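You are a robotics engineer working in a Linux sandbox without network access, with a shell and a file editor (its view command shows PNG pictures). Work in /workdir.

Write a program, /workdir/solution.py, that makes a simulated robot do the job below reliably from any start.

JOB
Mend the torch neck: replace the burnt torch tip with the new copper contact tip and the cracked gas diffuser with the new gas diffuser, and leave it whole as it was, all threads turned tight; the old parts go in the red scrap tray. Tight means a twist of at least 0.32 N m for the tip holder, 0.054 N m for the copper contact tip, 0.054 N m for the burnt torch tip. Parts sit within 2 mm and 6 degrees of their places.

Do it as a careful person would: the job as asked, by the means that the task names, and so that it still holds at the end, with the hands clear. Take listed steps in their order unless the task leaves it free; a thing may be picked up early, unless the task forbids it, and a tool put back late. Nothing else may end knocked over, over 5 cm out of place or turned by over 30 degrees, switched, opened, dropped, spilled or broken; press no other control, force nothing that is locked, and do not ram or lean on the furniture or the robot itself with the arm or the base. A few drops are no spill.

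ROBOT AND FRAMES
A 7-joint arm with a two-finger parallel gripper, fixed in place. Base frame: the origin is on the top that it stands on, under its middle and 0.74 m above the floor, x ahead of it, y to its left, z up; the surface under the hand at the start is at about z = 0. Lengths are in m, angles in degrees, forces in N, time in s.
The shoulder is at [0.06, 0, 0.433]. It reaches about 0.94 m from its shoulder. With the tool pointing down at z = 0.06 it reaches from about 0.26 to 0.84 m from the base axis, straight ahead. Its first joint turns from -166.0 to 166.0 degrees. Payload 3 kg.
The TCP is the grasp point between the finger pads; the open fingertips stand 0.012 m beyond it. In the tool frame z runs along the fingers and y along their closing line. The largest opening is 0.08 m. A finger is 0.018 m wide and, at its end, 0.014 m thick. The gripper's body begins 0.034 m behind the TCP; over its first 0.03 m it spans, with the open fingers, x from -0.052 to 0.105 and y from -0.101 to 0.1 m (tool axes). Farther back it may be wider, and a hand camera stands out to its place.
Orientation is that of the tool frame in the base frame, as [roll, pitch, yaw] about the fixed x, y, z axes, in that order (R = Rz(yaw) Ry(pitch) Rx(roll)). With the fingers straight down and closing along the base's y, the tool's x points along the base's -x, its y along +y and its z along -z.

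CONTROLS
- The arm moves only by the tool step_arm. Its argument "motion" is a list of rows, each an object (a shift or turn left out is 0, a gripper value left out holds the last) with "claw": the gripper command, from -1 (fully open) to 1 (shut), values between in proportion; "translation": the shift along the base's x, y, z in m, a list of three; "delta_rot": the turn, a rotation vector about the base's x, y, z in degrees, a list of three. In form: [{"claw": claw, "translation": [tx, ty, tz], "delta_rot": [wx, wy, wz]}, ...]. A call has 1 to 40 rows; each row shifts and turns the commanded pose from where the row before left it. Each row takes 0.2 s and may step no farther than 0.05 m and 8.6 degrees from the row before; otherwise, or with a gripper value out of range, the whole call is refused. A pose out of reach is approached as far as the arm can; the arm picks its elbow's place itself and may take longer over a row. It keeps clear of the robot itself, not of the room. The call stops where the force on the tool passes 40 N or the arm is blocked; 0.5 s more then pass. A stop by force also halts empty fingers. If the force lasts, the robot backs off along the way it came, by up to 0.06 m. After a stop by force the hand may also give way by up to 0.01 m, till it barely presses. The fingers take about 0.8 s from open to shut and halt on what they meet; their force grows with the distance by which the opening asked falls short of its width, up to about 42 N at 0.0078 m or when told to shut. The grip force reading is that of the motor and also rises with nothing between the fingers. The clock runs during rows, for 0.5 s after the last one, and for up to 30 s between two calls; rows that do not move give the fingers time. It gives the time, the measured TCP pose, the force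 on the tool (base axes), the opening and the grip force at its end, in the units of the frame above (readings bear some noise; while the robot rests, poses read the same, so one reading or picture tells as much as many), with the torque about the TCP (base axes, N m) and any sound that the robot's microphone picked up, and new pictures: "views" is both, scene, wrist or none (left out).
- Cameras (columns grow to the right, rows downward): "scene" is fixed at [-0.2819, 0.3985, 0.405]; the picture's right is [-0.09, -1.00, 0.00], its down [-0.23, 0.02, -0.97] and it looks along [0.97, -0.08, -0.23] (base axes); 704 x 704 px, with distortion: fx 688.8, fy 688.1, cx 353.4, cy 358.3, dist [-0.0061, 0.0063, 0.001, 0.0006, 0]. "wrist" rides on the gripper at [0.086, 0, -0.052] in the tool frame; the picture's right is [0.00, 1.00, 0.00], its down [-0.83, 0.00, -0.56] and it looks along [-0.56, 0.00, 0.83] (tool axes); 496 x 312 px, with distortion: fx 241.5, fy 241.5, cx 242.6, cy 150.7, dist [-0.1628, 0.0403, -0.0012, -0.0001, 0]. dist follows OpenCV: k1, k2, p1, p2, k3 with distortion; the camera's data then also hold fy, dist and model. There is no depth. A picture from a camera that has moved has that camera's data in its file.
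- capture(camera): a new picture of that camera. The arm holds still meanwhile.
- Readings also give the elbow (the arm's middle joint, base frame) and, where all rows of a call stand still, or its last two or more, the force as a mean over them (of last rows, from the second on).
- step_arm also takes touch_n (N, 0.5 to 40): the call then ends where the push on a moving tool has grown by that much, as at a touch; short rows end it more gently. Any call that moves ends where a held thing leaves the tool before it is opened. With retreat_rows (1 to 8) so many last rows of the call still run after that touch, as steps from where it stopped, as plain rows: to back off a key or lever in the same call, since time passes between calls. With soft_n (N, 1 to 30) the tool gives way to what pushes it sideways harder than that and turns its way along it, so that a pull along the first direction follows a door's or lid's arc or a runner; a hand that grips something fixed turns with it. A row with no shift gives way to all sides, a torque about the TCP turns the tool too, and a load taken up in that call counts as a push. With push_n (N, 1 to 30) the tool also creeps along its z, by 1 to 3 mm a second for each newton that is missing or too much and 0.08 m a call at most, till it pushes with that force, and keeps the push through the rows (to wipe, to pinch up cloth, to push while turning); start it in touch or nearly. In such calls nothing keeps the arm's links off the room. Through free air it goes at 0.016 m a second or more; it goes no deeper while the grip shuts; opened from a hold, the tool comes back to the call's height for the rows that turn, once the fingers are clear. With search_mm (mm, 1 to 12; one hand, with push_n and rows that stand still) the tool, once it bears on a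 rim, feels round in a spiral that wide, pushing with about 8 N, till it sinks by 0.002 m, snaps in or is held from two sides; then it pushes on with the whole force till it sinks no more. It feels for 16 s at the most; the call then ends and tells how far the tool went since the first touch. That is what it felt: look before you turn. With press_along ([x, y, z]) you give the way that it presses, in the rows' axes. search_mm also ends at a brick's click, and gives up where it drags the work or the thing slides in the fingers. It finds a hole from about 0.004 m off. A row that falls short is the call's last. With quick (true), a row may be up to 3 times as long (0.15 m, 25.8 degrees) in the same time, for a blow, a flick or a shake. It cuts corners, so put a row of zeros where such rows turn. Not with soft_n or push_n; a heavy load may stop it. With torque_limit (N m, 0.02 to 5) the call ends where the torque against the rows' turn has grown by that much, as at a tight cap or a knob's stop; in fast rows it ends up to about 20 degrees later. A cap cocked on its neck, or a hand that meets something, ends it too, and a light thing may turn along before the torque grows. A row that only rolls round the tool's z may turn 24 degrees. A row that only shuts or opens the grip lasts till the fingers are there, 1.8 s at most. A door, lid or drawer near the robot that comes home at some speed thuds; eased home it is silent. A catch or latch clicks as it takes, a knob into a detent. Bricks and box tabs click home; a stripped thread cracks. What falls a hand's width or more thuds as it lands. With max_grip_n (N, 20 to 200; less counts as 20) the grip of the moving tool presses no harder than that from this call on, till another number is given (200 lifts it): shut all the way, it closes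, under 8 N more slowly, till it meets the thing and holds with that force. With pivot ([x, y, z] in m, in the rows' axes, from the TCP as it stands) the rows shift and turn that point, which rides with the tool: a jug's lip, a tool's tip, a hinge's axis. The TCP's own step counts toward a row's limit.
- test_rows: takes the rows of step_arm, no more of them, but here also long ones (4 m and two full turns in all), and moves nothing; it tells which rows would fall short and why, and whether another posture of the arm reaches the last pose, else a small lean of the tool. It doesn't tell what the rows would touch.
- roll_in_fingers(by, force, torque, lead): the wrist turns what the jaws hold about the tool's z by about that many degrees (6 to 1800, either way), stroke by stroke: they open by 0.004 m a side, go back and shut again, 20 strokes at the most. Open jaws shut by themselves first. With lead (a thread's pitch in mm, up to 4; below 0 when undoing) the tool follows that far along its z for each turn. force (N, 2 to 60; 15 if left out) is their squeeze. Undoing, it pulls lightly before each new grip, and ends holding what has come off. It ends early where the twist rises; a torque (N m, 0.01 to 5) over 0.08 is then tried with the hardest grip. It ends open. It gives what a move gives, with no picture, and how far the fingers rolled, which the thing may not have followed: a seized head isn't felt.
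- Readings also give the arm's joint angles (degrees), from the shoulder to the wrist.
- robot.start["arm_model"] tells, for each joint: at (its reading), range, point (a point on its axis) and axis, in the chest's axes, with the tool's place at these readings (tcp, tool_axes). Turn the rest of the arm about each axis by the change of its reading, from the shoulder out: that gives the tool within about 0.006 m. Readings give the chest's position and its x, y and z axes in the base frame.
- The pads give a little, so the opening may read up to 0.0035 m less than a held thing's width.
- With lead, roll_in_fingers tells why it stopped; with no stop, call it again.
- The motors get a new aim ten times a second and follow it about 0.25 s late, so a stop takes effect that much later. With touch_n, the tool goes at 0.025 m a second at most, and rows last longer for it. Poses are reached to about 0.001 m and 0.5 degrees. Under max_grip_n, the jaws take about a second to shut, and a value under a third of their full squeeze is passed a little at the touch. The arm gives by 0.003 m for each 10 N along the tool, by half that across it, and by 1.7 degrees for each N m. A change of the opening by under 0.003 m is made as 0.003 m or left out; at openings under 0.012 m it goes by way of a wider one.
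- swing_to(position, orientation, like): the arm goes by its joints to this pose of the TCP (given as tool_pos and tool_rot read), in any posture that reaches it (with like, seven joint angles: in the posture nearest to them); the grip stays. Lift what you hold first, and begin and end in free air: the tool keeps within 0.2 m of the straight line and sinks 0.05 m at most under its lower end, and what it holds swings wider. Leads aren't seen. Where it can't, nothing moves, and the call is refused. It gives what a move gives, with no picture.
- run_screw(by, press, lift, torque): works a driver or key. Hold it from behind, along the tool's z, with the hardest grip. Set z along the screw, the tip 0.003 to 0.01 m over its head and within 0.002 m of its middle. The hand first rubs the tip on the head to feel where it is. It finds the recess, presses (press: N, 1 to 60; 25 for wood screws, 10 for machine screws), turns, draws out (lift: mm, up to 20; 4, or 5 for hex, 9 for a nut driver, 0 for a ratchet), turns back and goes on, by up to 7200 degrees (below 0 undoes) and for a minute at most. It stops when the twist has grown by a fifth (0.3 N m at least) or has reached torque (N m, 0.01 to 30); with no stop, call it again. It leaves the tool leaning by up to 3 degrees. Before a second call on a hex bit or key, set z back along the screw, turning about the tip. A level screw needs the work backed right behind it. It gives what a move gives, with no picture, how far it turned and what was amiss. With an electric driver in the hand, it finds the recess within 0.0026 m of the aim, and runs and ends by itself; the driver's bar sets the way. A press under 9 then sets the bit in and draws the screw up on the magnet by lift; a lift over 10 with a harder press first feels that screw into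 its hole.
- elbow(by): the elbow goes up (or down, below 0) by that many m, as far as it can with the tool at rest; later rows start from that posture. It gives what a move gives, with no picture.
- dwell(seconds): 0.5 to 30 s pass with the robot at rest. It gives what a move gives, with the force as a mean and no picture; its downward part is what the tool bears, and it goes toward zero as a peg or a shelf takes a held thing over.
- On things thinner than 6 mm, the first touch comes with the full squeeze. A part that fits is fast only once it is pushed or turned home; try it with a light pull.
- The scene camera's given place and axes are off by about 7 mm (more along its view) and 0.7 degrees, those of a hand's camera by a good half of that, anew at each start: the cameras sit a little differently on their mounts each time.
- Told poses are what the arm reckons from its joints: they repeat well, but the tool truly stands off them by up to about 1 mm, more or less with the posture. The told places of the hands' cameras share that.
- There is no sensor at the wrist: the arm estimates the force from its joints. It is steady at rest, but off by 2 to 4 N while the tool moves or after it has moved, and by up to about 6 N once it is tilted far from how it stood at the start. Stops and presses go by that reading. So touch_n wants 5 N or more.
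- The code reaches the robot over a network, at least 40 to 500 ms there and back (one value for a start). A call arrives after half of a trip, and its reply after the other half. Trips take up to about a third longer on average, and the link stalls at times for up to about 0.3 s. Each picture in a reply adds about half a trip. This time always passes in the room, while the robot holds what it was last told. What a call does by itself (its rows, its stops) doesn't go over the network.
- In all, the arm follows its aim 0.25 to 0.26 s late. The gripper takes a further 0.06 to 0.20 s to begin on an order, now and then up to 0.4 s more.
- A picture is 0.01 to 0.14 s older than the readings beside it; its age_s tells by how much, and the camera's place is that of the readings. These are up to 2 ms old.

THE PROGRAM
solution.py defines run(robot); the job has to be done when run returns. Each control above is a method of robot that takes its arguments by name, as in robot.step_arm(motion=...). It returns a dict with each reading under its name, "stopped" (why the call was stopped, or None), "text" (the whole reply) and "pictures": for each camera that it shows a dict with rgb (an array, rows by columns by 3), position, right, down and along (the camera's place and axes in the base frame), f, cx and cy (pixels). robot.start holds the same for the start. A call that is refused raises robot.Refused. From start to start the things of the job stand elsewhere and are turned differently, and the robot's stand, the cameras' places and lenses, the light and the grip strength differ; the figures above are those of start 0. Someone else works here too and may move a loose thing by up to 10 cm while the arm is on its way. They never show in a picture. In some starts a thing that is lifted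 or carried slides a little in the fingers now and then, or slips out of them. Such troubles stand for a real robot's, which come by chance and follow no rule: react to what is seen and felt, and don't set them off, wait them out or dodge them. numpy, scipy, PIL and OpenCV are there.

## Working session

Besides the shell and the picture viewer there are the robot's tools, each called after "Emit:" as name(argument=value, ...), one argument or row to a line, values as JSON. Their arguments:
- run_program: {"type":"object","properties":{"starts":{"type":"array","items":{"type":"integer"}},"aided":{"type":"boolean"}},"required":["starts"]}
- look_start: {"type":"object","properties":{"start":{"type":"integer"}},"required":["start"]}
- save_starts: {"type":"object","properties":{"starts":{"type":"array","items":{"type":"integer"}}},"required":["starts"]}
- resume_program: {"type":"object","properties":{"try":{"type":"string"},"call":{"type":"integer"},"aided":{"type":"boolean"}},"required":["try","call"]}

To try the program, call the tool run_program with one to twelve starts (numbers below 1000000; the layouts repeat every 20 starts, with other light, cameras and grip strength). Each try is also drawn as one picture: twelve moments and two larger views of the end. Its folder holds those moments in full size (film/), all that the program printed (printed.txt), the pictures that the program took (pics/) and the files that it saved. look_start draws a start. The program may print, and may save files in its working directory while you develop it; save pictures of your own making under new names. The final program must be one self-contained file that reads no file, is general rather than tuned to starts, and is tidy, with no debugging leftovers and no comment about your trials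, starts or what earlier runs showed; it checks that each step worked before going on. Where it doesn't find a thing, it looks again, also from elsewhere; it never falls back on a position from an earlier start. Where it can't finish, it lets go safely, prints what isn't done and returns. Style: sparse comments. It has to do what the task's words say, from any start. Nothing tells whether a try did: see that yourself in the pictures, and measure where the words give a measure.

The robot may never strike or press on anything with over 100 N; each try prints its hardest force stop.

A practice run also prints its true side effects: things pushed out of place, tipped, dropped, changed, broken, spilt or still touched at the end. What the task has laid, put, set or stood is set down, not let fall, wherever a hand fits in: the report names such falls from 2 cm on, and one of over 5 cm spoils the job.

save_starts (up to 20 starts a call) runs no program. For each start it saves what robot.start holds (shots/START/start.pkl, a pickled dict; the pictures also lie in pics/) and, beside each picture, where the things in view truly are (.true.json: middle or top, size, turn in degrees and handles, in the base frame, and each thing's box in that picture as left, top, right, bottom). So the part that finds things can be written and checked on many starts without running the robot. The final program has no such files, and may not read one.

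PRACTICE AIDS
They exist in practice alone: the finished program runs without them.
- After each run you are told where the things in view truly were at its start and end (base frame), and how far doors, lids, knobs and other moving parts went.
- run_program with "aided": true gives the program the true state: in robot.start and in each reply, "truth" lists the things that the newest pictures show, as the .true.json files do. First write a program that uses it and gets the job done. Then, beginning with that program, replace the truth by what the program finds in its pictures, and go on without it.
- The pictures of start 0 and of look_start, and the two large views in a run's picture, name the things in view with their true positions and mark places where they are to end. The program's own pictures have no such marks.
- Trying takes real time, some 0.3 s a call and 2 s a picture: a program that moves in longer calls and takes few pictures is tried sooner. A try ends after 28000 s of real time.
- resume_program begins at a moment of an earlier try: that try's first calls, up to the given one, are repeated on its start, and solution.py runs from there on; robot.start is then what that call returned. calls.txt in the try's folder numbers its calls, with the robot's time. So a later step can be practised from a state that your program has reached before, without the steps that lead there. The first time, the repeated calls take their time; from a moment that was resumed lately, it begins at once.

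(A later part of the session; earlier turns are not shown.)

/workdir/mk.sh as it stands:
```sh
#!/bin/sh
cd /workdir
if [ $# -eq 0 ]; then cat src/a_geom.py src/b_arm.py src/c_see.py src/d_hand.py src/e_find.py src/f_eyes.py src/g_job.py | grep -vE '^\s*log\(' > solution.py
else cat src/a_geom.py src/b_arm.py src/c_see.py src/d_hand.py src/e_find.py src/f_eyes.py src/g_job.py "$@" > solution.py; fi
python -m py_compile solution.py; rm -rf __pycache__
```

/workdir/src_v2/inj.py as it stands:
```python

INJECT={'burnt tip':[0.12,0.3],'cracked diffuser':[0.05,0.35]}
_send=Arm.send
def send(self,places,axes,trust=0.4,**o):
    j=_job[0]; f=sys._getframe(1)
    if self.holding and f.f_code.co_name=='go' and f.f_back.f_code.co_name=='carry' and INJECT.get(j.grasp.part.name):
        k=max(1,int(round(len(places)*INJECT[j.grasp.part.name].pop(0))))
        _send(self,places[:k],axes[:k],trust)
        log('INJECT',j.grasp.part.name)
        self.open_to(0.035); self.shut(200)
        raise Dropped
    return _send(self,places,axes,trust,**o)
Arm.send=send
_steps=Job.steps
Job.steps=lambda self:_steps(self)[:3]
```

```bash
cd /workdir && cat src/f_eyes.py
```

```text
# ---------------------------------------------------------------- looking

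CAMERA, SIGHT = np.array([0.086, 0, -0.052]), np.array([-0.56, 0, 0.83])
NOZZLE_TOP, NOZZLE_BORE = 0.14, (0.0076, 0.0103)
BENCH_FRONT, BENCH_BACK, BENCH_SIDE = 0.355, 0.425, 0.69
PLATE_MARKS = [((0, -0.0305, PLATE_TOP), (0.036, 0.0075, 0.0002))]
PLATE_MARKS += [((x, y, 0.01), (0.0075, 0.002)) for x in (-0.048, 0.048) for y in (-0.028, 0.028)]
ROUND_THE_TOP = [(0, 0, 0, 0.05, -0.11), (0, 0, 0, 0, -0.03), (270, 0, 0, 0, -0.03), (270, 0, 0, -0.05, -0.11),
                 (225, -20, 0, 0, -0.04), (180, 0, 0, 0, -0.03), (180, 0, -0.04, 0.06, -0.1),
                 (135, 25, 0.03, 0, -0.04), (90, 0, 0, -0.06, -0.1), (90, 0, 0, 0, -0.03)]
MIMICS = {"copper": ["copper"], "brown": ["brown", "white"], "white": ["white", "brown"]}
TRAY_FLOOR = 0.004
TRAY_SIDES = [((0, 0, -0.013), (0.075, 0.055, 0.002)),
              ((0.073, 0, 0), (0.004, 0.056, 0.015)), ((-0.073, 0, 0), (0.004, 0.056, 0.015)),
              ((0, 0.053, 0), (0.076, 0.004, 0.015)), ((0, -0.053, 0), (0.076, 0.004, 0.015))]


class Eyes:
    def __init__(self, robot, arm, parts):
        self.robot, self.arm, self.parts = robot, arm, parts
        self.fix = np.zeros(6)
        self.overviews = []
        self.torch = self.tray = self.bench = None

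    def look(self):
        picture = self.robot.capture(camera="wrist")["pictures"]["wrist"]
        return View(picture, self.fix, (self.arm.place, self.arm.axes, self.arm.width))

    def look_down(self, place, beyond, pitch):
        way = bearing(place - self.arm.model.points[0])
        for less in (0, 0.04, 0.08):
            if self.arm.go(at_height(place + (beyond - less) * heading(way), HIGH), tool_axes(way, pitch)):
                return [self.look()]
        return []

    def look_at(self, target, nearest, earlier=(), ignore=(), steep=False):
        """Takes a picture of target from an open side unlike the earlier ones; None if there is none."""
        arm = self.arm
        yaw, pitch, distance = grid(range(0, 360, 20), (15, 0, 30, -15), nearest + np.array([0, 0.03, 0.07, 0.13, 0.2])).T
        axes = np.array([tool_axes(*angles) for angles in zip(yaw, pitch)])
        sights = axes @ SIGHT
        places = target - distance[:, None] * sights - axes @ CAMERA
        room, gaps = arm.ease(places, axes)
        gaps = np.minimum(gaps, clearance(fingers_at(places, axes, arm.width), arm.obstacles()))
        rays = target - np.linspace(0.03, distance, 30, axis=1)[..., None] * sights[:, None]
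        open_view = clearance(np.dstack([rays, 0 * rays[..., 0]]), arm.obstacles(("bench", *ignore)), 0.025)
        cost = (20 * distance + np.abs(pitch - 10) / 60 + 150 * (0.025 - open_view) + 5 / np.maximum(room, 1)
                + np.abs(wrap(yaw - bearing(arm.axes[:, 0]))) / 150 + steep * np.abs(pitch - 30) / 8)
        for view in earlier:
            cost += 3 * np.maximum(0, 1 - norm(sights - unit(target - view.place)) / 0.5)
        some = np.flatnonzero((room > 5) & (gaps > 0.012) & (open_view > 0.003))
        return self.look() if arm.go_first([(places[i], axes[i]) for i in some[np.argsort(cost[some])][:12]]) else None

    def find_torch(self):
        """Looks out from near the base till two pictures agree on a place, then checks that from above."""
        guesses = torch_guesses(View(self.robot.start["pictures"]["scene"]))
        first = bearing(guesses[0] if guesses else self.arm.place)
        for way in first + np.array([0, 25, -25, 50, -50, 80, -80, 110, -110]):
            if not self.arm.go(at_height(0.36 * heading(way), 0.38), tool_axes(way + 180)):
                continue
            fresh = torch_guesses(self.look())
            for place in fresh:
                agreed = any(norm(place - other) < 0.06 for other in guesses)
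                for view in self.look_down(place, -0.04, 12) if agreed else []:
                    top, score = find_ring(view, at_height(place, NOZZLE_TOP), *NOZZLE_BORE, 0.05)
                    if score > 0.2:
                        return top, view
            guesses += fresh
        raise Failed("the torch was not found")

    def survey(self):
        """Finds the torch and what stands round it, and the error of the hand camera's mount."""
        arm = self.arm
        arm.solids["unseen"] = [Solid((0, 0, 0), (3, 3, 0.28))]
        if arm.place[2] < HIGH:
            arm.move(at_height(arm.place, HIGH), step=0.03)
        top, view = self.find_torch()
        self.torch = at_height(top, 0)
        self.overviews = [view] + self.look_down(top, 0.06, 30) + self.look_down(top, 0.16, 40)
        self.map_fixed_things([])
        del arm.solids["unseen"]
        arm.solids["neck"] = [post(top, 0.02, 0, NOZZLE_TOP + 0.003)]
        self.map_fixed_things(self.calibrate())

    def map_fixed_things(self, close_views):
        solids = self.arm.solids
        rack = find_box(self.overviews, "blue", (0.053, 0.015, 0.008), self.torch)
        solids["rack"] = [rack] if rack else []
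        solids["leaflet"] = find_leaflet(self.overviews, self.torch) or solids.get("leaflet", [])
        solids["stand"] = find_stand(self.overviews + close_views, self.torch)
        self.map_tray(self.overviews)
        if solids["leaflet"]:
            back = solids["leaflet"][0].centre - self.torch
        else:
            back = np.cross(self.tray.centre - self.torch, UP) if self.tray else self.torch
        axes = solids["stand"][0].axes
        axes = axes if axes[:, 1] @ back > 0 else axes @ turn(180 * UP)
        self.bench = Solid(self.torch + axes @ [0, (BENCH_BACK - BENCH_FRONT) / 2, 0],
                           (BENCH_SIDE, (BENCH_BACK + BENCH_FRONT) / 2, 0.3), axes)
        solids["wall"] = [Solid(self.torch + axes @ [0, BENCH_BACK + 0.2, 0.6], (1.2, 0.2, 0.6), axes)]

    def floor(self, place):
        """The height of what lies under a place."""
        if self.tray and self.tray.distance(at_height(place, 0.015)) < 0:
            return TRAY_FLOOR
        return max([0.0] + [solid.high[2] for name in ("stand", "rack") for solid in self.arm.solids[name]
                            if solid.distance(at_height(place, solid.centre[2])) < 0])

    def map_tray(self, views):
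        tray = find_box(views, "red", (0.075, 0.055, 0.015), self.torch)
        if tray:
            self.tray = tray
            self.arm.solids["tray"] = [Solid(tray.centre + tray.axes @ shift, half, tray.axes)
                                       for shift, half in TRAY_SIDES]
        return tray is not None

    def locate_tray(self):
        for target in self.search_places(self.tray.centre if self.tray else self.torch):
            view = self.look_at(target, 0.3, ignore=("neck", "stand", "tray"))
            if view and self.map_tray([view]) and self.shows_tray(view):
                return
        raise Failed("the scrap tray was not found")

    def shows_tray(self, view):
        held = carried(self.arm.load, self.arm.place[None], self.arm.axes[None])[0, :, :3]
        free = ~view.fingers(12) & ~view.cover([held] if self.arm.holding else [], 6)
        expected, red = view.cover([self.tray.corners]) & free, view.colour("red") & free
        log("tray", expected.sum(), (red & expected).sum() / max(1, expected.sum()), (red & ~widen(expected, 8)).sum() / max(1, expected.sum()))
        return (red & expected).sum() > 0.7 * expected.sum() and (red & ~widen(expected, 8)).sum() < 0.08 * expected.sum()

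    def search_places(self, last):
        ring = [self.torch + reach * heading(bearing(self.torch) + angle)
                for reach in (0.18, 0.32) for angle in range(0, 360, 60)]
        places = [at_height(last, 0)] + sorted([self.torch] + ring, key=lambda place: norm(place - last))
        return [place for place in places if 0.25 < norm(place) < 0.92 and self.bench.distance(place) < 0]

    def calibrate(self):
        """Looks at the nozzle's bore from all sides, which gives its place and the camera's error at once."""
        top = at_height(self.torch, NOZZLE_TOP)
        for further in (0, 30, -30):
            seen = []
            for yaw, pitch, *offset in ROUND_THE_TOP:
                axes = tool_axes(bearing(top) + yaw + further, pitch)
                if self.arm.go(top + axes @ offset, axes):
                    view = self.look()
                    edge = trace_bore(view, find_ring(view, top, *NOZZLE_BORE, 0.02)[0], NOZZLE_BORE[0])
                    if edge is not None:
                        seen.append((view, edge))
            fix, middle, misfit = fit_mount(seen, top, NOZZLE_BORE[0]) if len(seen) > 5 else (None, None, np.inf)
            log("calibrated", len(seen), misfit)
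            if misfit < 0.8:
                self.fix, self.torch = fix, at_height(middle, 0)
                views = [view for view, _ in seen]
                for view in views + self.overviews:
                    view.correct(fix)
                return views
            self.arm.untwist()
        raise Failed("the torch's place could not be measured")

    def shown(self, part, view):
        """The pixels that look like the part, those where other things hide or mimic it, and how it stands out."""
        unlike = [other.name for other in self.parts if other is part or other.colour not in MIMICS[part.colour]]
        solids = self.arm.obstacles(("bench", "stand", "tray", "rack", *unlike))
        hidden = view.fingers() | view.cover([solid.corners for solid in solids], 2)
        hidden |= view.colour("yellow") | view.colour("blue") | widen(view.colour("red"), 2)
        if part.colour == "copper":
            return view.colour("copper") & ~hidden, hidden, view.copper / (view.light + 0.5)
        plate, block = self.arm.solids["stand"]
        hidden |= widen(view.tan > 0.55, 3) | view.cover([s.corners for s in [block] + self.arm.solids["rack"]], 3)
        on_plate = view.cover([plate.corners], 3)
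        if part.colour == "brown":
            return (view.tan > np.where(on_plate, 0.19, 0.11)) & (view.light < 0.75) & ~hidden, hidden, view.tan
        marks = [Solid(place, half).corners for place, half in PLATE_MARKS]
        hidden |= view.cover([self.torch + mark @ self.bench.axes.T for mark in marks], 2)
        hidden |= widen(view.colour("copper"), 4)
        plain = np.median(view.light[on_plate & ~hidden]) if (on_plate & ~hidden).any() else 1
        contrast = np.where(on_plate, 0.12 * (view.light / plain - 1), cv2.GaussianBlur(view.warm, (0, 0), 1.0))
        white = (contrast > 0.065) & (view.warm > 0.04) & (view.warm < 0.28) & (view.blue > -0.25) & (view.light > 0.25)
        return white & ~hidden, hidden, contrast

    def spot(self, part, views):
        """Places where the pictures show something of the part's colour and size, the likeliest first."""
        found = []
        for view in views:
            mask, hidden, _ = self.shown(part, view)
            ground = (np.abs(view.tan) < 0.07) & (view.light > 0.2) | view.cover([self.arm.solids["stand"][0].corners])
            for blob in blobs(mask, 12):
                pixels = np.argwhere(blob)[:, ::-1]
                place = view.on_plane(view.straight(pixels.mean(0)), 0.5 * (part.half + part.radius) * UP)[0]
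                size = len(pixels) * view.pixel_size(place) ** 2 / (4 * part.half * part.radius)
                narrow, wide = np.sqrt(np.abs(np.linalg.eigvalsh(np.cov(pixels.T)))) * view.pixel_size(place)
                if part.colour == "white" and (narrow < 0.35 * part.radius
                                               or np.percentile(view.tan[widen(blob, 2)], 90) > 0.24):
                    continue
                around = widen(blob, 7) & ~widen(blob, 3) & ~hidden
                if (0.15 < size < 2.3 and wide < 0.9 * np.hypot(part.half, part.radius) and 0.2 < norm(place) < 0.95
                        and self.bench.distance(place) < 0 and ground[around].sum() > 0.55 * around.sum() > 0):
                    found.append((place, min(size, 0.7)))
        votes = [sum(weight for other, weight in found if norm(other - place) < 0.03) + own for place, own in found]
        places = []
        for i in np.argsort(votes)[::-1]:
            if all(norm(found[i][0] - other) > 0.03 for other in places):
                places.append(found[i][0])
        return places

    def in_tray(self, part):
        """Whether something as dark and as thick as this old part shows in the tray; if so, notes it there."""
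        through = ("tray", *[other.name for other in self.parts])
        views = []
        for _ in range(2):
            view = self.tray and self.look_at(self.tray.centre, 0.17, views, through, steep=True)
            if not (view and self.shows_tray(view)):
                self.locate_tray()
                view = self.look_at(self.tray.centre, 0.17, views, through, steep=True)
            if view is None:
                break
            views.append(view)
            inside = view.cover([self.arm.solids["tray"][0].corners]) & ~view.fingers()
            dark = (inside & (view.warm < 0.7) & (view.warm > 0.1) & (view.light < 0.8)).astype(np.uint8)
            cv2.fillPoly(dark, cv2.findContours(dark, cv2.RETR_EXTERNAL, cv2.CHAIN_APPROX_SIMPLE)[0], 1)
            _, depth, _, pixel = cv2.minMaxLoc(cv2.distanceTransform(dark, cv2.DIST_L2, 5))
            place = view.on_plane(view.straight(pixel), (TRAY_FLOOR + part.radius) * UP)[0]
            log("in tray", part.name, place, depth * view.pixel_size(place) / part.radius)
            if depth * view.pixel_size(place) > part.radius - 0.0027:
                if part.name not in self.arm.solids or norm((part.centre - place)[:2]) > 0.02:
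                    part.centre = place
                    self.arm.solids[part.name] = [post(place, part.half, 0, 0.025)]
                return True
        return False

    def rims(self, part, views, centre):
        seen = []
        for view in views:
            mask, hidden, contrast = self.shown(part, view)
            reach = np.hypot(part.half, part.radius) + 0.008
            near = view.cover([post(centre, reach, max(0, centre[2] - reach), centre[2] + reach).corners])
            seen.append((view, outline(view, mask & near, contrast, hidden | ~near)))
        return [(view, rim) for view, rim in seen if rim is not None]

    def bores(self, part, views, top, within):
        """The middle of an upright part's bore near top, or None."""
        seen = []
        for view in views:
            centre, score = find_ring(view, top, *part.bore, within)
            edge = trace_bore(view, centre, part.bore[0]) if score > 0.2 else None
            if edge is not None:
                seen.append((view, edge))
                guess = centre
        if len(seen) < min(2, len(views)):
            return None
        centre, misfit = fit_bore(seen, guess, part.bore[0], rise=0.004 if len(seen) > 1 else 0)
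        return centre if misfit < 0.7 else None

    def fit(self, part, views, guess):
        """Sets the part's pose from close pictures, if they agree on one."""
        top = at_height(guess, self.floor(guess) + 2 * part.half)
        top = self.bores(part, views, top, 0.012 + part.half / 2) if part.bore else None
        if top is not None and top[2] > 2 * part.half - 0.004:
            part.centre, part.axis, part.end_known = at_height(top, max(top[2] - part.half, part.half)), UP, True
            return True
        seen = self.rims(part, views, guess)
        if len(seen) < 2:
            return False
        spread = seen[0][0].on_plane(seen[0][1], guess)
        longest = np.linalg.svd(spread - spread.mean(0), full_matrices=False)[2][0]
        starts = [(guess, turn(angle * UP) @ longest) for angle in ((0, 45, 90, 135) if part.symmetric else (0, 90))]
        starts.append((at_height(guess, part.half), UP))
        centre, axis, misfit = min((part.fit(seen, *start) for start in starts), key=lambda fit: fit[2])
        if not part.symmetric:
            evidence = sum(np.log(part.fit([one], centre, -axis, True)[2] / part.fit([one], centre, axis, True)[2])
                           for one in seen)
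            centre, axis, misfit = part.fit(seen, centre, axis if evidence > 0 else -axis)
            part.end_known = abs(evidence) > 0.6

        upright = abs(axis[2]) > 0.7
        plane = UP if upright else 1 - UP
        height = self.floor(centre) + (part.half if upright else part.radius)
        resting = part.fit(seen, at_height(centre, height), unit(axis * plane), True)
        clear = part.colour == "copper"
        log("fit", centre, axis, misfit, "resting", *resting)
        if resting[2] < misfit + 0.12 or (abs(centre[2] - height) < 0.002 and norm(axis - resting[1]) < 0.1):
            centre, axis = resting[:2]
        if misfit > (0.9 if clear else 1.25) or not -0.004 < np.vstack(part.pieces(centre, axis))[:, 2].min() < 0.045:
            return False
        part.centre, part.axis = centre, UP if part.symmetric and axis[2] < -0.99 else axis
        return True

    def measure(self, part, guess):
        """Goes round the part for close pictures, following it if it rolls; False if it is not there."""
        tried, views, misses = [], [], 0
        while misses < (3 if views else 2) and len(tried) < 9:
            self.arm.solids[part.name] = [post(guess, part.half + 0.005, 0, 2 * part.half if part.bore else 0.02)]
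            view = self.look_at(guess, 0.105 + part.half, tried[-4:], (part.name,))
            if view is None:
                break
            tried.append(view)
            place = min(self.spot(part, [view]), key=lambda place: norm(place - guess), default=None)
            if place is None or norm(place - guess) > 0.16:
                misses += 1
                continue
            if norm((place - guess)[:2]) > 0.012 + part.half / 2:
                views = []
            views.append(view)
            guess = place if len(views) == 1 else (guess + place) / 2
            if len(views) >= 3 and self.fit(part, views[-3:], guess):
                self.arm.solids[part.name] = [part.solid()]
                return True
        del self.arm.solids[part.name]
        return False

    def locate(self, part):
        """Measures a loose part where it was last seen, or else searches the bench for it."""
        if self.arm.width < 0.06:
            self.arm.open_to(0.07)
        if part.name in self.arm.solids and self.measure(part, part.centre):
            return
        for target in self.search_places(self.torch if part.centre is None else part.centre):
            view = self.look_at(target, 0.3, ignore=("neck", "stand"))
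            for guess in self.spot(part, [view] if view else [])[:2]:
                if self.measure(part, guess):
                    return
        raise Failed(f"the {part.name} was not found")

    def still_there(self, part):
        """Looks from where the hand is; how far the part lies from where it was measured (endless if unseen)."""
        view, unseen = self.look(), np.full(3, np.inf)
        if part.upright and part.bore:
            top = self.bores(part, [view], part.centre + part.half * UP, 0.01)
            return unseen if top is None else at_height(top - part.centre, 0)
        seen = self.rims(part, [view], part.centre)
        if not seen:
            return unseen
        centre, axis, misfit = part.fit(seen, part.centre, part.axis, True)
        return at_height(centre - part.centre, 0) if misfit < 1.3 and norm(axis - part.axis) < 0.2 else unseen

    def top_end_error(self, part, centre):
        """How far across the line of sight the held part's top end shows from where it would, upright at centre."""
        view = self.look()
        expected = view.cover(part.pieces(centre, UP))
        near, tint = widen(expected, 30), view.warm - view.blue
        coppery = (tint > np.median(tint[near & ~widen(expected, 15)]) + 0.25) & (view.blue > -1.6 * view.warm)
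        patches = blobs(near & coppery, 100, 2)
        patch = max(patches, key=lambda patch: (patch & expected).sum(), default=None)
        if patch is None:
            return np.inf
        upward = unit(view.pixels(centre + 0.01 * UP) - view.pixels(centre))[::-1]
        ends = [(np.argwhere(mask) @ upward).max() for mask in (patch, expected)]
        log("top end", (ends[0] - ends[1]) * view.pixel_size(centre + part.half * UP))
        return abs(ends[0] - ends[1]) * view.pixel_size(centre + part.half * UP)

    def free_spots(self, part):
        """Places on bare bench with room for the hand, the handiest first."""
        places = self.torch + grid(*[np.arange(-0.3, 0.31, 0.02)] * 2, [0])
        places = places[(norm(places) > 0.36) & (norm(places) < 0.74) & (self.bench.distance(places) < -0.13)]
        disc = np.vstack([reach * heading(np.arange(0, 360, 15)) for reach in np.arange(0.005, 0.06, 0.01)])
        maps = [cv2.medianBlur((view.colour("bench") & ~view.fingers()).astype(np.uint8), 5) for view in self.overviews]
        bare = np.max([view.sample(image, places[:, None] + disc, 0).mean(1)
                       for view, image in zip(self.overviews, maps)], 0) > 0.99
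        balls = np.stack([np.column_stack([places + height * UP, 0 * places[:, 0]]) for height in (0.02, 0.1)], 1)
        gaps = clearance(balls, self.arm.obstacles(("bench", part.name)), 0.13)
        outward = (places - self.torch) @ unit(self.torch)
        cost = 3 * (0.13 - gaps) + 0.5 * norm(places - self.torch) + 0.3 * np.abs(norm(places) - 0.52)
        cost += np.maximum(0, 0.13 - np.abs(outward)) if part.half > 0.03 else 0
        some = np.flatnonzero(bare & (gaps > 0.04))
        return places[some[np.argsort(cost[some])]]
```

```bash
cd /workdir && cat src/g_job.py; cat src/dbg.py src/inj.py src/inj2.py
```

```text
# ---------------------------------------------------------------- handling

HOLDER_TOP, TIP_TOP, TIP_IN_MOUTH = 0.108, 0.138, 0.124
PITCH = 1.25
SPINS = np.arange(0, 360, 10)
TRIES = 5


class Job:
    def __init__(self, robot):
        self.robot, self.arm = robot, Arm(robot)
        self.nozzle = Part("nozzle", "copper", NOZZLE_SHAPE, 0.101, 0.019, NOZZLE_BORE)
        self.old_tip = Part("burnt tip", "brown", TIP_SHAPE, 0.119, 0.007)
        self.new_tip = Part("new tip", "copper", TIP_SHAPE, 0.119, 0.007)
        self.old_diffuser = Part("cracked diffuser", "brown", DIFFUSER_SHAPE, 0.0965, 0.004)
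        self.new_diffuser = Part("new diffuser", "white", DIFFUSER_SHAPE, 0.0965, 0.004, (0.007, 0.0105))
        self.holder = Part("tip holder", "brass", [[(-0.0045, 0.0085), (0.0045, 0.0085)]], 0.0825, 0.009)
        self.parts = [self.nozzle, self.old_tip, self.old_diffuser, self.new_diffuser, self.new_tip]
        self.eyes = Eyes(robot, self.arm, self.parts)
        self.grasp = None

    def on_torch(self, height):
        return at_height(self.eyes.torch, height)

    def note(self, part, centre, axis=UP):
        part.centre, part.axis = centre, axis
        self.arm.solids[part.name] = [part.solid()]

    def at_torch(self, part):
        return part.centre is not None and norm((part.centre - self.eyes.torch)[:2]) < 0.012

    def lies_beside(self, other, part):
        return (other.name in self.arm.solids and not self.at_torch(other) and other.colour != "brown"
                and norm(other.centre - part.centre) < 0.035 + other.half + part.half)

    def hover(self, options):
        """Brings the fingers over the first grasp that there is a way to."""
        for grasp in itertools.islice(options, 12):
            if abs(self.arm.width - grasp.opening) > 0.002:
                self.arm.open_to(grasp.opening)
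            if self.arm.go(grasp.place + grasp.rise, grasp.axes, then=[grasp.place]):
                return grasp
        return None

    def descend(self, place, axes, slow=0.006, beyond=0.0, within=0.0005):
        """Comes straight down to place, the last of it by feel; gives the height left."""
        arm = self.arm
        arm.settle(at_height(place, arm.place[2]), axes, max(within, 0.0012))
        if arm.place[2] > place[2] + slow + 0.002 and arm.line(place + slow * UP, axes, 0.005, touch_n=10):
            return arm.place[2] - place[2]
        arm.settle(place + slow * UP, axes, within)
        arm.line(place - beyond * UP, axes, 0.001, touch_n=6)
        return arm.place[2] - place[2]

    def close_on(self, grasp):
        arm, part = self.arm, grasp.part
        if self.descend(grasp.place, grasp.axes) < 0.002:
            width = arm.shut(200)
            if -0.004 < width - 2 * part.radius < (0.003 if grasp.square else 0.07):
                self.hold(grasp)
                return True
        self.let_go(grasp)
        return False

    def hold(self, grasp):
        self.arm.solids.pop(grasp.part.name, None)
        self.arm.load, self.grasp = grasp.balls(), grasp

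    def let_go(self, grasp):
        self.arm.open_to(grasp.opening)
        self.arm.move(self.arm.place + grasp.rise)

    def release(self, grasp, centre=None):
        """Leaves the part where the hand has it, or upright at centre, and lifts the fingers clear."""
        arm = self.arm
        if centre is None:
            self.note(grasp.part, arm.place + arm.axes @ grasp.offset, arm.axes @ grasp.along)
        else:
            self.note(grasp.part, centre)
        self.let_go(Grasp(grasp.part, arm.place, arm.axes, grasp.opening))

    def choose(self, places, axes, costs=0.0, opening=None):
        """Of these poses, those that the arm takes with ease and where the fingers can open, the best first."""
        room, gaps = self.arm.ease(places, axes)
        if opening:
            fingers = fingers_at(places + 0.01 * UP, axes, opening)
            gaps = np.minimum(gaps, clearance(fingers, self.arm.obstacles(("bench",))))
        costs = (costs + 30 / np.maximum(room, 1) + 0.03 / np.maximum(gaps, 0.001)
                 + norm(turn_between(self.arm.axes, axes)) / 150)
        return [(places[i], axes[i]) for i in np.argsort(costs) if room[i] > 5 and gaps[i] > 0.005]

    def carry(self, poses, above):
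        pose = self.arm.go_first(poses[:15], above)
        if pose is None:
            raise Blocked("there was no clear way for the hand")
        return pose

    def put_down(self, grasp, place, axes):
        self.descend(place, axes, slow=0.012, beyond=0.01, within=0.002)
        self.release(grasp)

    def resting(self, grasp, spot, lean=0.0):
        """The tool poses that set the held part on a spot the way it stood or lay."""
        part = grasp.part
        if part.upright:
            return grasp.poses(spot + part.half * UP, part.axis, SPINS, lean)
        return grasp.poses(spot + part.radius * UP, unit(part.axis * [1, 1, 0]), SPINS, lean)

    def set_aside(self, grasp):
        poses = []
        for spot in self.eyes.free_spots(grasp.part)[:40:4]:
            places, axes = self.resting(grasp, spot)
            poses += self.choose(places, axes, np.abs(wrap(bearing(axes[:, :, 0]) - bearing(-spot))) / 30)[:3]
        self.put_down(grasp, *self.carry(poses, 0.035))

    def nudge(self, part):
        arm = self.arm
        arm.shut(200)
        for begin, end, axes in nudges(arm, part):
            if arm.go(begin + 0.02 * UP, axes, then=[begin, end]):
                if self.descend(begin, axes) < 0.003:
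                    arm.line(end, axes, 0.003, touch_n=15)
                self.note(part, part.centre + at_height(arm.place - begin, 0) * 0.8, part.axis)
                arm.move(arm.place + 0.02 * UP - 0.003 * unit(end - begin))
                return
        raise Failed(f"the {part.name} lies where the hand cannot get at it")

    def take(self, part, suits=lambda grasp: True):
        """Picks a loose part up by a grasp that suits, first moving it to free bench if there is none."""
        before = np.inf
        for _ in range(2 * TRIES):
            self.eyes.locate(part)
            confirmed, before = norm(part.centre - before) < 0.002, part.centre
            for other in self.parts:
                if other is not part and self.lies_beside(other, part):
                    self.eyes.measure(other, other.centre)
            options = grasps(self.arm, part)
            good = self.hover(grasp for grasp in options[:300] if suits(grasp))
            grasp = good or self.hover(options)
            if grasp is None:
                self.nudge(part)
                continue
            shift = self.eyes.still_there(part)
            if norm(shift) > 0.004 and not confirmed:
                continue
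            if norm(shift) < 0.002:
                grasp.place = grasp.place + 0.5 * shift
            if self.close_on(grasp):
                self.arm.move(self.arm.place + grasp.rise)
                if good:
                    return grasp
                self.set_aside(grasp)
        raise Failed(f"the {part.name} could not be picked up")

    def grip_on_torch(self, part):
        """Shuts the fingers on a part that sits on the torch; None if it is not there."""
        on_neck = [other.name for other in self.parts if self.at_torch(other)]
        grasp = self.hover(grasp for grasp in grasps(self.arm, part, ("neck", *on_neck)) if grasp.along[2] < -0.999)
        if grasp is None:
            raise Failed(f"the hand cannot get at the {part.name} on the torch")
        if self.close_on(grasp):
            return grasp
        self.arm.solids.pop(part.name, None)
        part.centre = None
        return None

    def roll(self, by, **options):
        self.arm.load = np.zeros((0, 4))
        return self.arm.read(self.robot.roll_in_fingers(by=by, **options), 1)["stopped"] or ""

    def unscrew(self, grasp):
        arm, part = self.arm, grasp.part
        for _ in range(TRIES):
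            free = "come off" in self.roll(-900, force=40, lead=-PITCH)
            part.centre = arm.place - part.hold * UP
            grasp = Grasp(part, arm.place, arm.axes, grasp.opening)
            self.hold(grasp)
            arm.shut(200)
            if free:
                return grasp
        arm.load = np.zeros((0, 4))
        raise Failed(f"the {part.name} did not come off its thread")

    def tighten(self, torques, times, by, **options):
        """Turns the gripped part till it has taken one of the torques so many times running."""
        streak = 0
        for torque in torques:
            streak = streak + 1 if "twist" in self.roll(by, torque=torque, **options) else 0
            if streak == times:
                return True
        return False

    def lift_off(self, grasp):
        arm, part = self.arm, grasp.part
        height = (TIP_TOP if part is self.nozzle else HOLDER_TOP) + part.half + 0.02
        arm.line(arm.place + 0.012 * UP, step=0.002)
        arm.move(at_height(arm.place, max(arm.place[2], height - (arm.axes @ grasp.offset)[2])), step=0.006)

    def take_off(self, part):
        """Takes a part off the torch; None if it is not there."""
        if not self.at_torch(part):
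            return None
        grasp = self.grip_on_torch(part)
        if grasp:
            grasp = self.unscrew(grasp) if part.shape is TIP_SHAPE else grasp
            self.lift_off(grasp)
        return grasp

    def clear_hand(self):
        """Draws the hand up out of whatever it is at, and sets down what it holds."""
        arm = self.arm
        if not arm.holding and 0.003 < arm.width and arm.claw == 1:
            arm.open_to(arm.width + 0.008)
        arm.line(arm.place + 0.04 * UP, step=0.005, touch_n=15)
        if arm.holding:
            if norm((arm.place - self.eyes.torch)[:2]) < 0.04:
                self.lift_off(self.grasp)
            self.set_aside(self.grasp)

    def persist(self, step, part):
        """Does a step with a part, beginning anew whenever the part slips or does not go on."""
        for attempt in range(TRIES):
            try:
                if attempt:
                    self.clear_hand()
                return step(part)
            except Dropped:
                print(f"The {part.name} slipped from the fingers.")
                log("DROPPED", part.name)
                part.centre = self.arm.place + self.arm.axes @ self.grasp.offset
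                if self.at_torch(part):
                    self.note(part, self.on_torch(part.seat + 0.003))
                self.robot.dwell(seconds=8)
            except Again as why:
                log("AGAIN", why)
                print(f"Trying again: {why}.")
        raise Failed(f"it did not work with the {part.name} in {TRIES} tries")

    def scrap(self, part):
        grasp = self.take_off(part)
        if grasp is None and self.eyes.in_tray(part):
            return
        self.bring_to_tray(grasp or self.take(part))
        if not self.eyes.in_tray(part):
            raise Again(f"the {part.name} does not show in the tray")

    def tray_poses(self, grasp):
        """Tool poses that set the held part down in the tray, away from its walls and from what lies in it."""
        tray = self.eyes.tray
        local = grid((-0.025, 0.025, 0, -0.045, 0.045), (-0.02, 0.02, 0, -0.03, 0.03), [0])
        spots = at_height(tray.centre, TRAY_FLOOR) + local @ tray.axes.T
        balls = np.column_stack([spots, np.full(len(spots), grasp.part.radius)])
        gaps = clearance(balls[:, None], self.arm.obstacles(("bench", "tray")))
        order = np.argsort(norm(np.abs(local) - [0.025, 0.02, 0]) - 2 * gaps)
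        poses = []
        for lean, spot in itertools.product((0, 10, -10, 20, -20, 30), spots[order[gaps[order] > 0.012]]):
            poses += self.choose(*self.resting(grasp, spot + abs(lean) / 1800 * UP, lean), opening=grasp.opening)[:2]
            if len(poses) > 14:
                break
        return poses

    def bring_to_tray(self, grasp):
        for attempt in range(TRIES):
            if attempt or self.eyes.tray is None:
                self.eyes.locate_tray()
            place, axes = self.carry(self.tray_poses(grasp), 0.045)
            if self.eyes.shows_tray(self.eyes.look()):
                return self.put_down(grasp, place, axes)
        raise Failed("the scrap tray was not where it was seen")

    def mount(self, part, neck_top, rest, sure, entered):
        """Fetches a part and lowers it onto the torch. It is on if it stops less than sure above rest, or else if
        it is felt in and entered holds for the height left."""
        arm = self.arm
        grasp = self.take_off(part) or self.take(part, self.mountable)
        above = neck_top + part.half + 0.02 - rest
        place, axes = self.carry(self.choose(*grasp.poses(self.on_torch(rest), UP, SPINS)), above)
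        left = self.descend(place, axes, slow=above - 0.004, beyond=0.004, within=0.0004)
        log("mount left", left)
        if arm.reply["stopped"]:
            if left < sure or "sank" in arm.press(8, 3, search_mm=4) and entered(arm.place[2] - place[2]):
                log("after search", arm.place[2] - place[2])
                return grasp
        self.lift_off(grasp)
        self.set_aside(grasp)
        raise Again(f"the {part.name} did not go onto the torch")

    def mountable(self, grasp):
        part = grasp.part
        return (grasp.square and part.end_known
                and len(self.choose(*grasp.poses(self.on_torch(part.seat + 0.005), UP, SPINS))) > 2)

    def stands_at(self, height, push=0):
        """Touches the torch's top with shut fingers, after a push if one is given; whether it is at height."""
        arm = self.arm
        arm.shut(200)
        axes = np.array([tool_axes(yaw) for yaw in SPINS])
        place, axes = self.carry(self.choose(np.tile(self.on_torch(height + FINGER_END), (len(axes), 1)), axes), 0.03)
        left = self.descend(place, axes, slow=0.024, beyond=0.004, within=0.001)
        if push:
            arm.press(push, 12)
            arm.press(2, 4)
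            left = arm.place[2] - place[2]
        arm.move(place + 0.03 * UP)
        log("felt", height, left)
        return -0.002 < left < 0.0022

    # The steps

    def prepare(self):
        self.eyes.survey()
        torch = self.eyes.torch
        self.arm.solids["neck"] = [post(torch, 0.011, 0.04, 0.078), post(torch, 0.0098, 0.078, 0.087),
                                   post(torch, 0.007, 0.087, HOLDER_TOP)]
        for part in (self.nozzle, self.old_tip, self.old_diffuser):
            self.note(part, self.on_torch(part.seat))
        for part in (self.new_tip, self.new_diffuser):
            guesses = self.eyes.spot(part, self.eyes.overviews)
            if guesses:
                self.note(part, guesses[0])
            else:
                self.eyes.locate(part)

    def remove_nozzle(self, part):
        grasp = self.take_off(part)
        if grasp:
            self.set_aside(grasp)
        else:
            self.eyes.locate(part)

    def tighten_holder(self, part):
        part.centre = self.on_torch(part.seat)
        grasp = self.grip_on_torch(part)
        if grasp is None:
            raise Again("the tip holder was not gripped")
        tight = self.tighten((0.4, 0.38, 0.36, 0.34), 1, 240, force=40)
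        self.let_go(grasp)
        if not tight:
            raise Failed("the tip holder did not take the twist of a tight thread")

    def fit_diffuser(self, part):
        grasp = self.mount(part, HOLDER_TOP, part.seat, 0.004, lambda left: left < 0.017)
        self.release(grasp, self.on_torch(part.seat))
        if not self.stands_at(HOLDER_TOP) and not self.stands_at(HOLDER_TOP, 10):
            raise Again("the new diffuser is not down on its seat")

    def fit_tip(self, part):
        standing = self.on_torch(TIP_IN_MOUTH)

        def in_mouth(left):
            return abs(left) < 0.002 or self.eyes.top_end_error(part, standing) < 0.003

        self.release(self.mount(part, HOLDER_TOP, TIP_IN_MOUTH, -np.inf, in_mouth), standing)
        grasp = self.grip_on_torch(part)
        if grasp is None:
            raise Again("the new tip did not stay in the holder")
        tight = self.tighten((0.1, 0.1, 0.09, 0.09, 0.082, 0.082, 0.07, 0.07), 2, 900, force=15, lead=PITCH)
        self.release(grasp, self.on_torch(part.seat))
        if not (tight and self.stands_at(TIP_TOP)):
            self.set_aside(self.take_off(part) or self.take(part))
            raise Again("the new tip did not screw home")

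    def fit_nozzle(self, part):
        grasp = self.mount(part, TIP_TOP, part.seat, 0.028, lambda left: left < 0.036)
        any("snap" in self.arm.press(force) for force in (12, 22, 30))
        self.arm.press(20, 3)
        self.arm.press(2, 4)
        self.release(grasp, self.on_torch(part.seat))
        if not self.stands_at(NOZZLE_TOP) and not self.stands_at(NOZZLE_TOP, 30):
            raise Again("the nozzle is not home")

    def steps(self):
        return [("take the nozzle off", self.remove_nozzle, self.nozzle),
                ("put the burnt tip in the scrap tray", self.scrap, self.old_tip),
                ("put the cracked diffuser in the scrap tray", self.scrap, self.old_diffuser),
                ("make sure that the tip holder is tight", self.tighten_holder, self.holder),
                ("put the new diffuser on", self.fit_diffuser, self.new_diffuser),
                ("screw the new tip in", self.fit_tip, self.new_tip),
                ("press the nozzle back on", self.fit_nozzle, self.nozzle)]

    def work(self, undone):
        """Does the steps in their order and strikes them from undone; one that the rest does not need may be left."""
        self.prepare()
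        for words, step, part in self.steps():
            log("=====", step.__name__)
            try:
                self.persist(step, part)
                undone.remove(words)
            except Failed as why:
                if step == self.tighten_holder or step == self.scrap and not self.at_torch(part):
                    print(f"Going on, though {why}.")
                    self.clear_hand()
                else:
                    raise

    def finish(self):
        arm = self.arm
        try:
            self.clear_hand()
        except (Failed, Again, self.robot.Refused):
            if arm.holding:
                arm.line(at_height(arm.place, 0), step=0.004, touch_n=6)
                arm.open_to(arm.width + 0.01)
        arm.line(at_height(arm.place, max(arm.place[2], 0.24)), step=0.02)


def run(robot):
    job = Job(robot)
    undone = [words for words, _, _ in job.steps()]
    try:
        job.work(undone)
    except (Failed, Again, robot.Refused) as why:
        print(f"Stopping: {why}.")
    job.finish()
    print("Not done: " + "; ".join(undone) + "." if undone else "The torch neck is mended.")


import pickle, time, builtins, sys
_log=open('log.txt','w',buffering=1)
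def log(*a):
    with np.printoptions(precision=4,suppress=True): builtins.print(*[round(x,4) if isinstance(x,float) else x for x in a],file=_log)
_SHORT={'copper contact tip':'TIP','new gas diffuser':'DIF','copper torch nozzle':'NOZ','burnt torch tip':'otip','cracked gas diffuser':'odif'}
_PART={'new tip':'copper contact tip','new diffuser':'new gas diffuser','nozzle':'copper torch nozzle','burnt tip':'burnt torch tip','cracked diffuser':'cracked gas diffuser'}
_last={}; _job=[None]; _calls=[0]
def tr(r):
    j=_job[0]
    for t in r.get('truth',[]):
        s='%s yaw %s tilt %s'%(t.get('centre'),t.get('yaw'),t.get('tilt'))
        if _last.get(t['name'])!=s and 'centre' in t:
            _last[t['name']]=s
            if j and j.arm.holding and j.grasp and _PART.get(j.grasp.part.name)==t['name'] and 'tool_rot' in r:
                R=Rotation.from_euler('xyz',r['tool_rot'],degrees=True).as_matrix()
                s+=' inhand err %s'%np.round(1000*((np.array(t['centre'])-r['tool_pos'])@R-j.grasp.offset),1)
            log('     TRUE',_SHORT.get(t['name'],t['name']),s)
_read=Arm.read
def read(self,r,trust):
    skip=("joints allow a turn about the tool's z of",'mean force','t','tool_pos','tool_rot','wrist_force','torque','width','grip_force','joint angles','elbow','chest position','chest axes','stops so far')
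    extra=[l.replace('the force on the tool changed by as much as was asked','TOUCH').split('; the commanded pose')[0][:260] for l in r['text'].split('\n') if l.split(':')[0] not in skip]
    f=sys._getframe(1); names=[]
    while f and len(names)<7 and f.f_code.co_name!='persist': names.append(f.f_code.co_name); f=f.f_back
    log('  .%d'%_calls[0],'>'.join(n for n in names[::-1] if n not in('send','line','<genexpr>','new','stay'))[-26:],'t',r['t'],r['tool_pos'],[round(a) for a in r['tool_rot']],'F',r['wrist_force'],'w',r['width'],*extra)
    tr(r)
    return _read(self,r,trust)
Arm.read=read
_n=[0]
def look(self):
    r=self.robot.capture(camera="wrist"); tr(r); _n[0]+=1; log('  look',_n[0],[round(q) for q in self.arm.joints])
    g=_job[0].grasp if self.arm.holding else None
    pickle.dump((r['pictures']['wrist'],self.fix,(self.arm.place,self.arm.axes,self.arm.width),r.get('truth'),self.eyes_state(),g and (g.part.name,g.offset,g.along)),open('look%03d.pkl'%_n[0],'wb'))
    return View(r["pictures"]["wrist"], self.fix, (self.arm.place, self.arm.axes, self.arm.width))
Eyes.look=look
Eyes.eyes_state=lambda self:(self.torch,{k:[(s.centre,s.half,s.axes) for s in g] for k,g in self.arm.solids.items()})
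def _wrap(cls,name,show):
    old=getattr(cls,name)
    def new(self,*a,**k):
        t0=time.time(); r=old(self,*a,**k)
        with np.printoptions(precision=4,suppress=True): log(' >',name,show(self,a,r),'%.1fs'%(time.time()-t0))
        return r
    setattr(cls,name,new)
_wrap(Eyes,'measure',lambda s,a,r:'%s %s %s %s end %s'%(a[0].name,r,a[0].centre,a[0].axis,a[0].end_known))
_wrap(Eyes,'still_there',lambda s,a,r:str(r))
_wrap(Eyes,'survey',lambda s,a,r:'%s %s'%(s.torch,s.fix))
_wrap(Job,'hover',lambda s,a,r:r and '%s off %s along %s open %.3f'%(r.part.name,r.offset,r.along,r.opening))
class _Robot:
    def __init__(s,r): s._r=r
    def __getattr__(s,k):
        v=getattr(s._r,k)
        if k in('start','Refused'): return v
        def call(*a,**kw):
            _calls[0]+=1
            return v(*a,**kw)
        return call
_init=Job.__init__
def _jinit(self,robot): _init(self,_Robot(robot)); _job[0]=self
Job.__init__=_jinit


INJECT={'burnt tip':[0.5],'cracked diffuser':[0.4],'new diffuser':[0.6],'new tip':[0.5]}
_send=Arm.send
def send(self,places,axes,trust=0.4,**o):
    j=_job[0]; f=sys._getframe(1); names=[]
    while f: names.append(f.f_code.co_name); f=f.f_back
    if self.holding and names[:4]==['travel','go','go_first','carry'] and INJECT.get(j.grasp.part.name):
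        share=INJECT[j.grasp.part.name].pop(0)+0.5*(np.random.default_rng(int(1e4*abs(self.place[0]))+_calls[0]).random()-.5)
        k=max(1,int(round(len(places)*share)))
        _send(self,places[:k],axes[:k],trust)
        log('INJECT',j.grasp.part.name,self.place)
        _send(self,[self.aim],[turn([4,3,0])@self.aim_axes],trust)
        self.load=self.load[:0]; self.claw=0.1
        _send(self,[self.aim+[0,0,.0001]]*3,[turn([4*i,3*i,0])@self.aim_axes for i in (1,2,3)],trust); self.shut(200)
        raise Dropped
    return _send(self,places,axes,trust,**o)
Arm.send=send


INJECT={'cracked diffuser':1,'new diffuser':1}
_carry=Job.carry
def carry(self,poses,above):
    a=self.arm
    if a.holding and INJECT.pop(self.grasp.part.name,0):
        g=self.grasp; c=self.eyes.free_spots(g.part)[3]
        pl,ax=g.poses(c+0.09*UP,unit(g.axes[:,0]+0.5*UP),SPINS)
        pl,ax=_carry(self,self.choose(pl,ax) or self.choose(pl+0.03*UP,ax),0.02); a.line(pl)
        log('INJECT',g.part.name)
        a.open_to(0.04); a.shut(200)
        raise Dropped
    return _carry(self,poses,above)
Job.carry=carry
_steps=Job.steps
Job.steps=lambda self:_steps(self)[:5]
```

```bash
cd /workdir && ./mk.sh src/dbg.py src/inj2.py && tail -5 solution.py
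```

```text
        raise Dropped
    return _carry(self,poses,above)
Job.carry=carry
_steps=Job.steps
Job.steps=lambda self:_steps(self)[:5]
```

Emit:
run_program(
  starts=[45,50,55],
  aided=true,
)

```text
start 45: the program ran to its end; ended at 573 s after 196 calls; force stops 0; side effects: none; picture: runs/024_start45/film.png
truly, at the start (base frame, m): new gas diffuser middle [0.602, 0.168, 0.01], turned 14.0 degrees; copper contact tip middle [0.723, 0.327, 0.006], turned -103.0 degrees; copper torch nozzle middle [0.5, 0.2, 0.101], turned 0.0 degrees; burnt torch tip middle [0.5, 0.2, 0.119], turned 0.0 degrees; scrap top [0.29, 0.19, 0.004], turned 0.0 degrees
truly, at the end (base frame, m): neck insulator middle [0.5, 0.2, 0.07], turned 0.0 degrees; new gas diffuser middle [0.5, 0.2, 0.097], turned -77.0 degrees; tip holder middle [0.5, 0.2, 0.093], turned 0.0 degrees; copper contact tip middle [0.723, 0.327, 0.006], turned -103.0 degrees; copper torch nozzle middle [0.44, 0.02, 0.039], turned 60.0 degrees; burnt torch tip middle [0.266, 0.211, 0.023], turned 51.0 degrees; cracked gas diffuser middle [0.315, 0.211, 0.014], turned -154.0 degrees; scrap top [0.29, 0.19, 0.004], turned 0.0 degrees; torch leaflet middle [0.364, 0.434, 0.133], turned 10.0 degrees; red scrap tray middle [0.29, 0.19, 0.015], turned 0.0 degrees
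The cracked diffuser slipped from the fingers.
The new diffuser slipped from the fingers.
The torch neck is mended.

start 50: the program ran to its end; ended at 512 s after 212 calls; force stops 0; side effects: none; picture: runs/024_start50/film.png
truly, at the start (base frame, m): new gas diffuser middle [0.734, 0.131, 0.01], turned -143.0 degrees; copper contact tip middle [0.593, -0.122, 0.006], turned 114.0 degrees; copper torch nozzle middle [0.6, 0.05, 0.101], turned 0.0 degrees; burnt torch tip middle [0.6, 0.05, 0.119], turned 0.0 degrees; scrap top [0.39, 0.04, 0.004], turned 0.0 degrees; red scrap tray middle [0.39, 0.04, 0.015], turned 0.0 degrees; torch leaflet middle [0.605, 0.317, 0.133], turned -17.0 degrees
truly, at the end (base frame, m): neck insulator middle [0.6, 0.05, 0.07], turned 0.0 degrees; new gas diffuser middle [0.6, 0.05, 0.097], turned -151.0 degrees; tip holder middle [0.6, 0.05, 0.093], turned 0.0 degrees; copper contact tip middle [0.593, -0.122, 0.006], turned 114.0 degrees; copper torch nozzle middle [0.46, -0.15, 0.039], turned 60.0 degrees; burnt torch tip middle [0.363, 0.02, 0.023], turned 101.0 degrees; cracked gas diffuser middle [0.414, 0.059, 0.014], turned 110.0 degrees; scrap top [0.39, 0.04, 0.004], turned 0.0 degrees; torch leaflet middle [0.605, 0.317, 0.133], turned -17.0 degrees; red scrap tray middle [0.39, 0.04, 0.015], turned 0.0 degrees
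The cracked diffuser slipped from the fingers.
The new diffuser slipped from the fingers.
The torch neck is mended.

start 55: the program ran to its end; ended at 489 s after 193 calls; force stops 0; side effects: none; picture: runs/024_start55/film.png
truly, at the start (base frame, m): new gas diffuser middle [0.682, 0.202, 0.01], turned -35.0 degrees; copper contact tip middle [0.496, 0.186, 0.011], turned -139.0 degrees; copper torch nozzle middle [0.566, 0.212, 0.101], turned -135.0 degrees; scrap top [0.707, 0.368, 0.004], turned -135.0 degrees
truly, at the end (base frame, m): neck insulator middle [0.566, 0.212, 0.07], turned -135.0 degrees; new gas diffuser middle [0.565, 0.212, 0.097], turned 107.0 degrees; tip holder middle [0.566, 0.212, 0.093], turned -135.0 degrees; copper contact tip middle [0.496, 0.186, 0.011], turned -139.0 degrees; copper torch nozzle middle [0.406, 0.293, 0.039], turned -55.0 degrees; burnt torch tip middle [0.705, 0.339, 0.023], turned -35.0 degrees; cracked gas diffuser middle [0.713, 0.402, 0.014], turned 31.0 degrees; scrap top [0.708, 0.368, 0.004], turned -135.0 degrees; torch leaflet middle [0.798, 0.064, 0.133], turned -143.0 degrees; red scrap tray middle [0.708, 0.368, 0.015], turned -135.0 degrees
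The cracked diffuser slipped from the fingers.
The new diffuser slipped from the fingers.
The torch neck is mended.
```

```bash
cd /workdir && ./sm.sh runs/024_start* && for s in 45 50 55; do grep -A40 'INJECT' runs/024_start$s/log.txt | grep -E 'INJECT|TRUE (DIF|odif)|> measure' | cut -c1-150 | head -14; done
```

```text
024_start45 cal 10 0.26 #remove_n #scrap -900 -620 tray 0.80 #scrap **INJECT cracked diffuser **DROPPED cracked diffuser tray 0.46 tray 0.45 meas/4 st 0.3 tray 1.01 #tighten_ 12T 
 fit_diff meas/3 st 0.7 **INJECT new diffuser **DROPPED new diffuser meas/4 st 0.6 m 18.4 a -1.7 f 0.9
024_start50 !swing.10 cal 10 0.35 #remove_n #scrap -900 -610 tray 0.94 #scrap **INJECT cracked diffuser **DROPPED cracked diffuser tray 0.44 tray 0.44 meas-NO/3 meas/3 st None meas/3 st 0.5 tray 1.03 #tighten_ 42T 
 fit_diff meas/3 st 1.1 **INJECT new diffuser **DROPPED new diffuser meas-NO/3 meas/3 st 1.4 m 21.0 a 0.1 f 0.4
024_start55 cal 10 0.25 #remove_n #scrap -900 -580 SLIDE otip [-1.8, -0.3, 2.8] tray 0.87 #scrap **INJECT cracked diffuser **DROPPED cracked diffuser tray 0.43 tray 0.48 meas/4 st 0.2 tray 1.03 #tighten_ 1T 
 fit_diff meas/3 st 0.8 **INJECT new diffuser **DROPPED new diffuser meas/4 st 0.4 m 19.7 a -0.4 f 0.9
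INJECT cracked diffuser
     TRUE odif [0.569, -0.123, 0.01] yaw 175.0 tilt 90
 > measure cracked diffuser True [ 0.5691 -0.122   0.0105] [-0.0904 -0.9959  0.    ] end True 17.1s
     TRUE odif [0.569, -0.123, 0.01] yaw 176.0 tilt 90
INJECT new diffuser
     TRUE DIF [0.634, -0.093, 0.01] yaw 28.0 tilt 90
 > measure new diffuser True [ 0.6331 -0.0921  0.0105] [ 0.4693 -0.883   0.    ] end True 21.9s
     TRUE DIF [0.634, -0.093, 0.01] yaw 26.0 tilt 90
     TRUE DIF [0.633, -0.093, 0.041] yaw 26.0 tilt 90 inhand err [2.  0.3 0.8]
     TRUE DIF [0.501, 0.203, 0.14] yaw -77.0 tilt 180 inhand err [1.7 0.  0.3]
     TRUE DIF [0.5, 0.201, 0.14] yaw -77.0 tilt 180 inhand err [ 1.8 -0.4  0.2]
     TRUE DIF [0.5, 0.201, 0.135] yaw -77.0 tilt 180 inhand err [1.8 0.1 0.8]
     TRUE DIF [0.499, 0.201, 0.135] yaw -77.0 tilt 180 inhand err [ 1.7 -0.2  0.1]
     TRUE DIF [0.5, 0.201, 0.135] yaw -77.0 tilt 180 inhand err [ 2.  -0.   0.7]
INJECT cracked diffuser
     TRUE odif [0.672, -0.236, 0.01] yaw 141.0 tilt 0
 > measure cracked diffuser False [ 0.72   -0.1307  0.0911] [0. 0. 1.] end True 13.0s
 > measure cracked diffuser True [ 0.6718 -0.236   0.0095] [0. 0. 1.] end True 16.7s
     TRUE odif [0.724, -0.197, 0.01] yaw 141.0 tilt 0
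INJECT new diffuser
     TRUE DIF [0.674, -0.229, 0.01] yaw -152.0 tilt 0
 > measure new diffuser False [ 0.7192 -0.13    0.0903] [0. 0. 1.] end True 17.4s
 > measure new diffuser True [ 0.6738 -0.2294  0.0095] [0. 0. 1.] end True 20.7s
     TRUE DIF [0.674, -0.23, 0.01] yaw -152.0 tilt 0
     TRUE DIF [0.674, -0.23, 0.041] yaw -152.0 tilt 0 inhand err [-0.4  0.1 -0.7]
     TRUE DIF [0.6, 0.051, 0.138] yaw -152.0 tilt 0 inhand err [-1.5  0.2  0.3]
INJECT cracked diffuser
     TRUE odif [0.476, -0.139, 0.01] yaw 4.0 tilt 0
 > measure cracked diffuser True [ 0.4771 -0.1372  0.0095] [0. 0. 1.] end True 23.1s
     TRUE odif [0.477, -0.138, 0.01] yaw 3.0 tilt 0
INJECT new diffuser
     TRUE DIF [0.474, -0.177, 0.01] yaw 108.0 tilt 0
 > measure new diffuser True [ 0.4751 -0.1757  0.0095] [0. 0. 1.] end True 16.0s
     TRUE DIF [0.475, -0.176, 0.01] yaw 107.0 tilt 0
     TRUE DIF [0.474, -0.176, 0.041] yaw 107.0 tilt 0 inhand err [-0.1  1.2 -0.7]
     TRUE DIF [0.566, 0.214, 0.138] yaw 107.0 tilt 0 inhand err [ 0.6  0.7 -0.8]
     TRUE DIF [0.566, 0.213, 0.138] yaw 107.0 tilt 0 inhand err [ 1.   1.5 -0.4]
     TRUE DIF [0.566, 0.212, 0.134] yaw 107.0 tilt 0 inhand err [ 0.4  1.1 -0.2]
```

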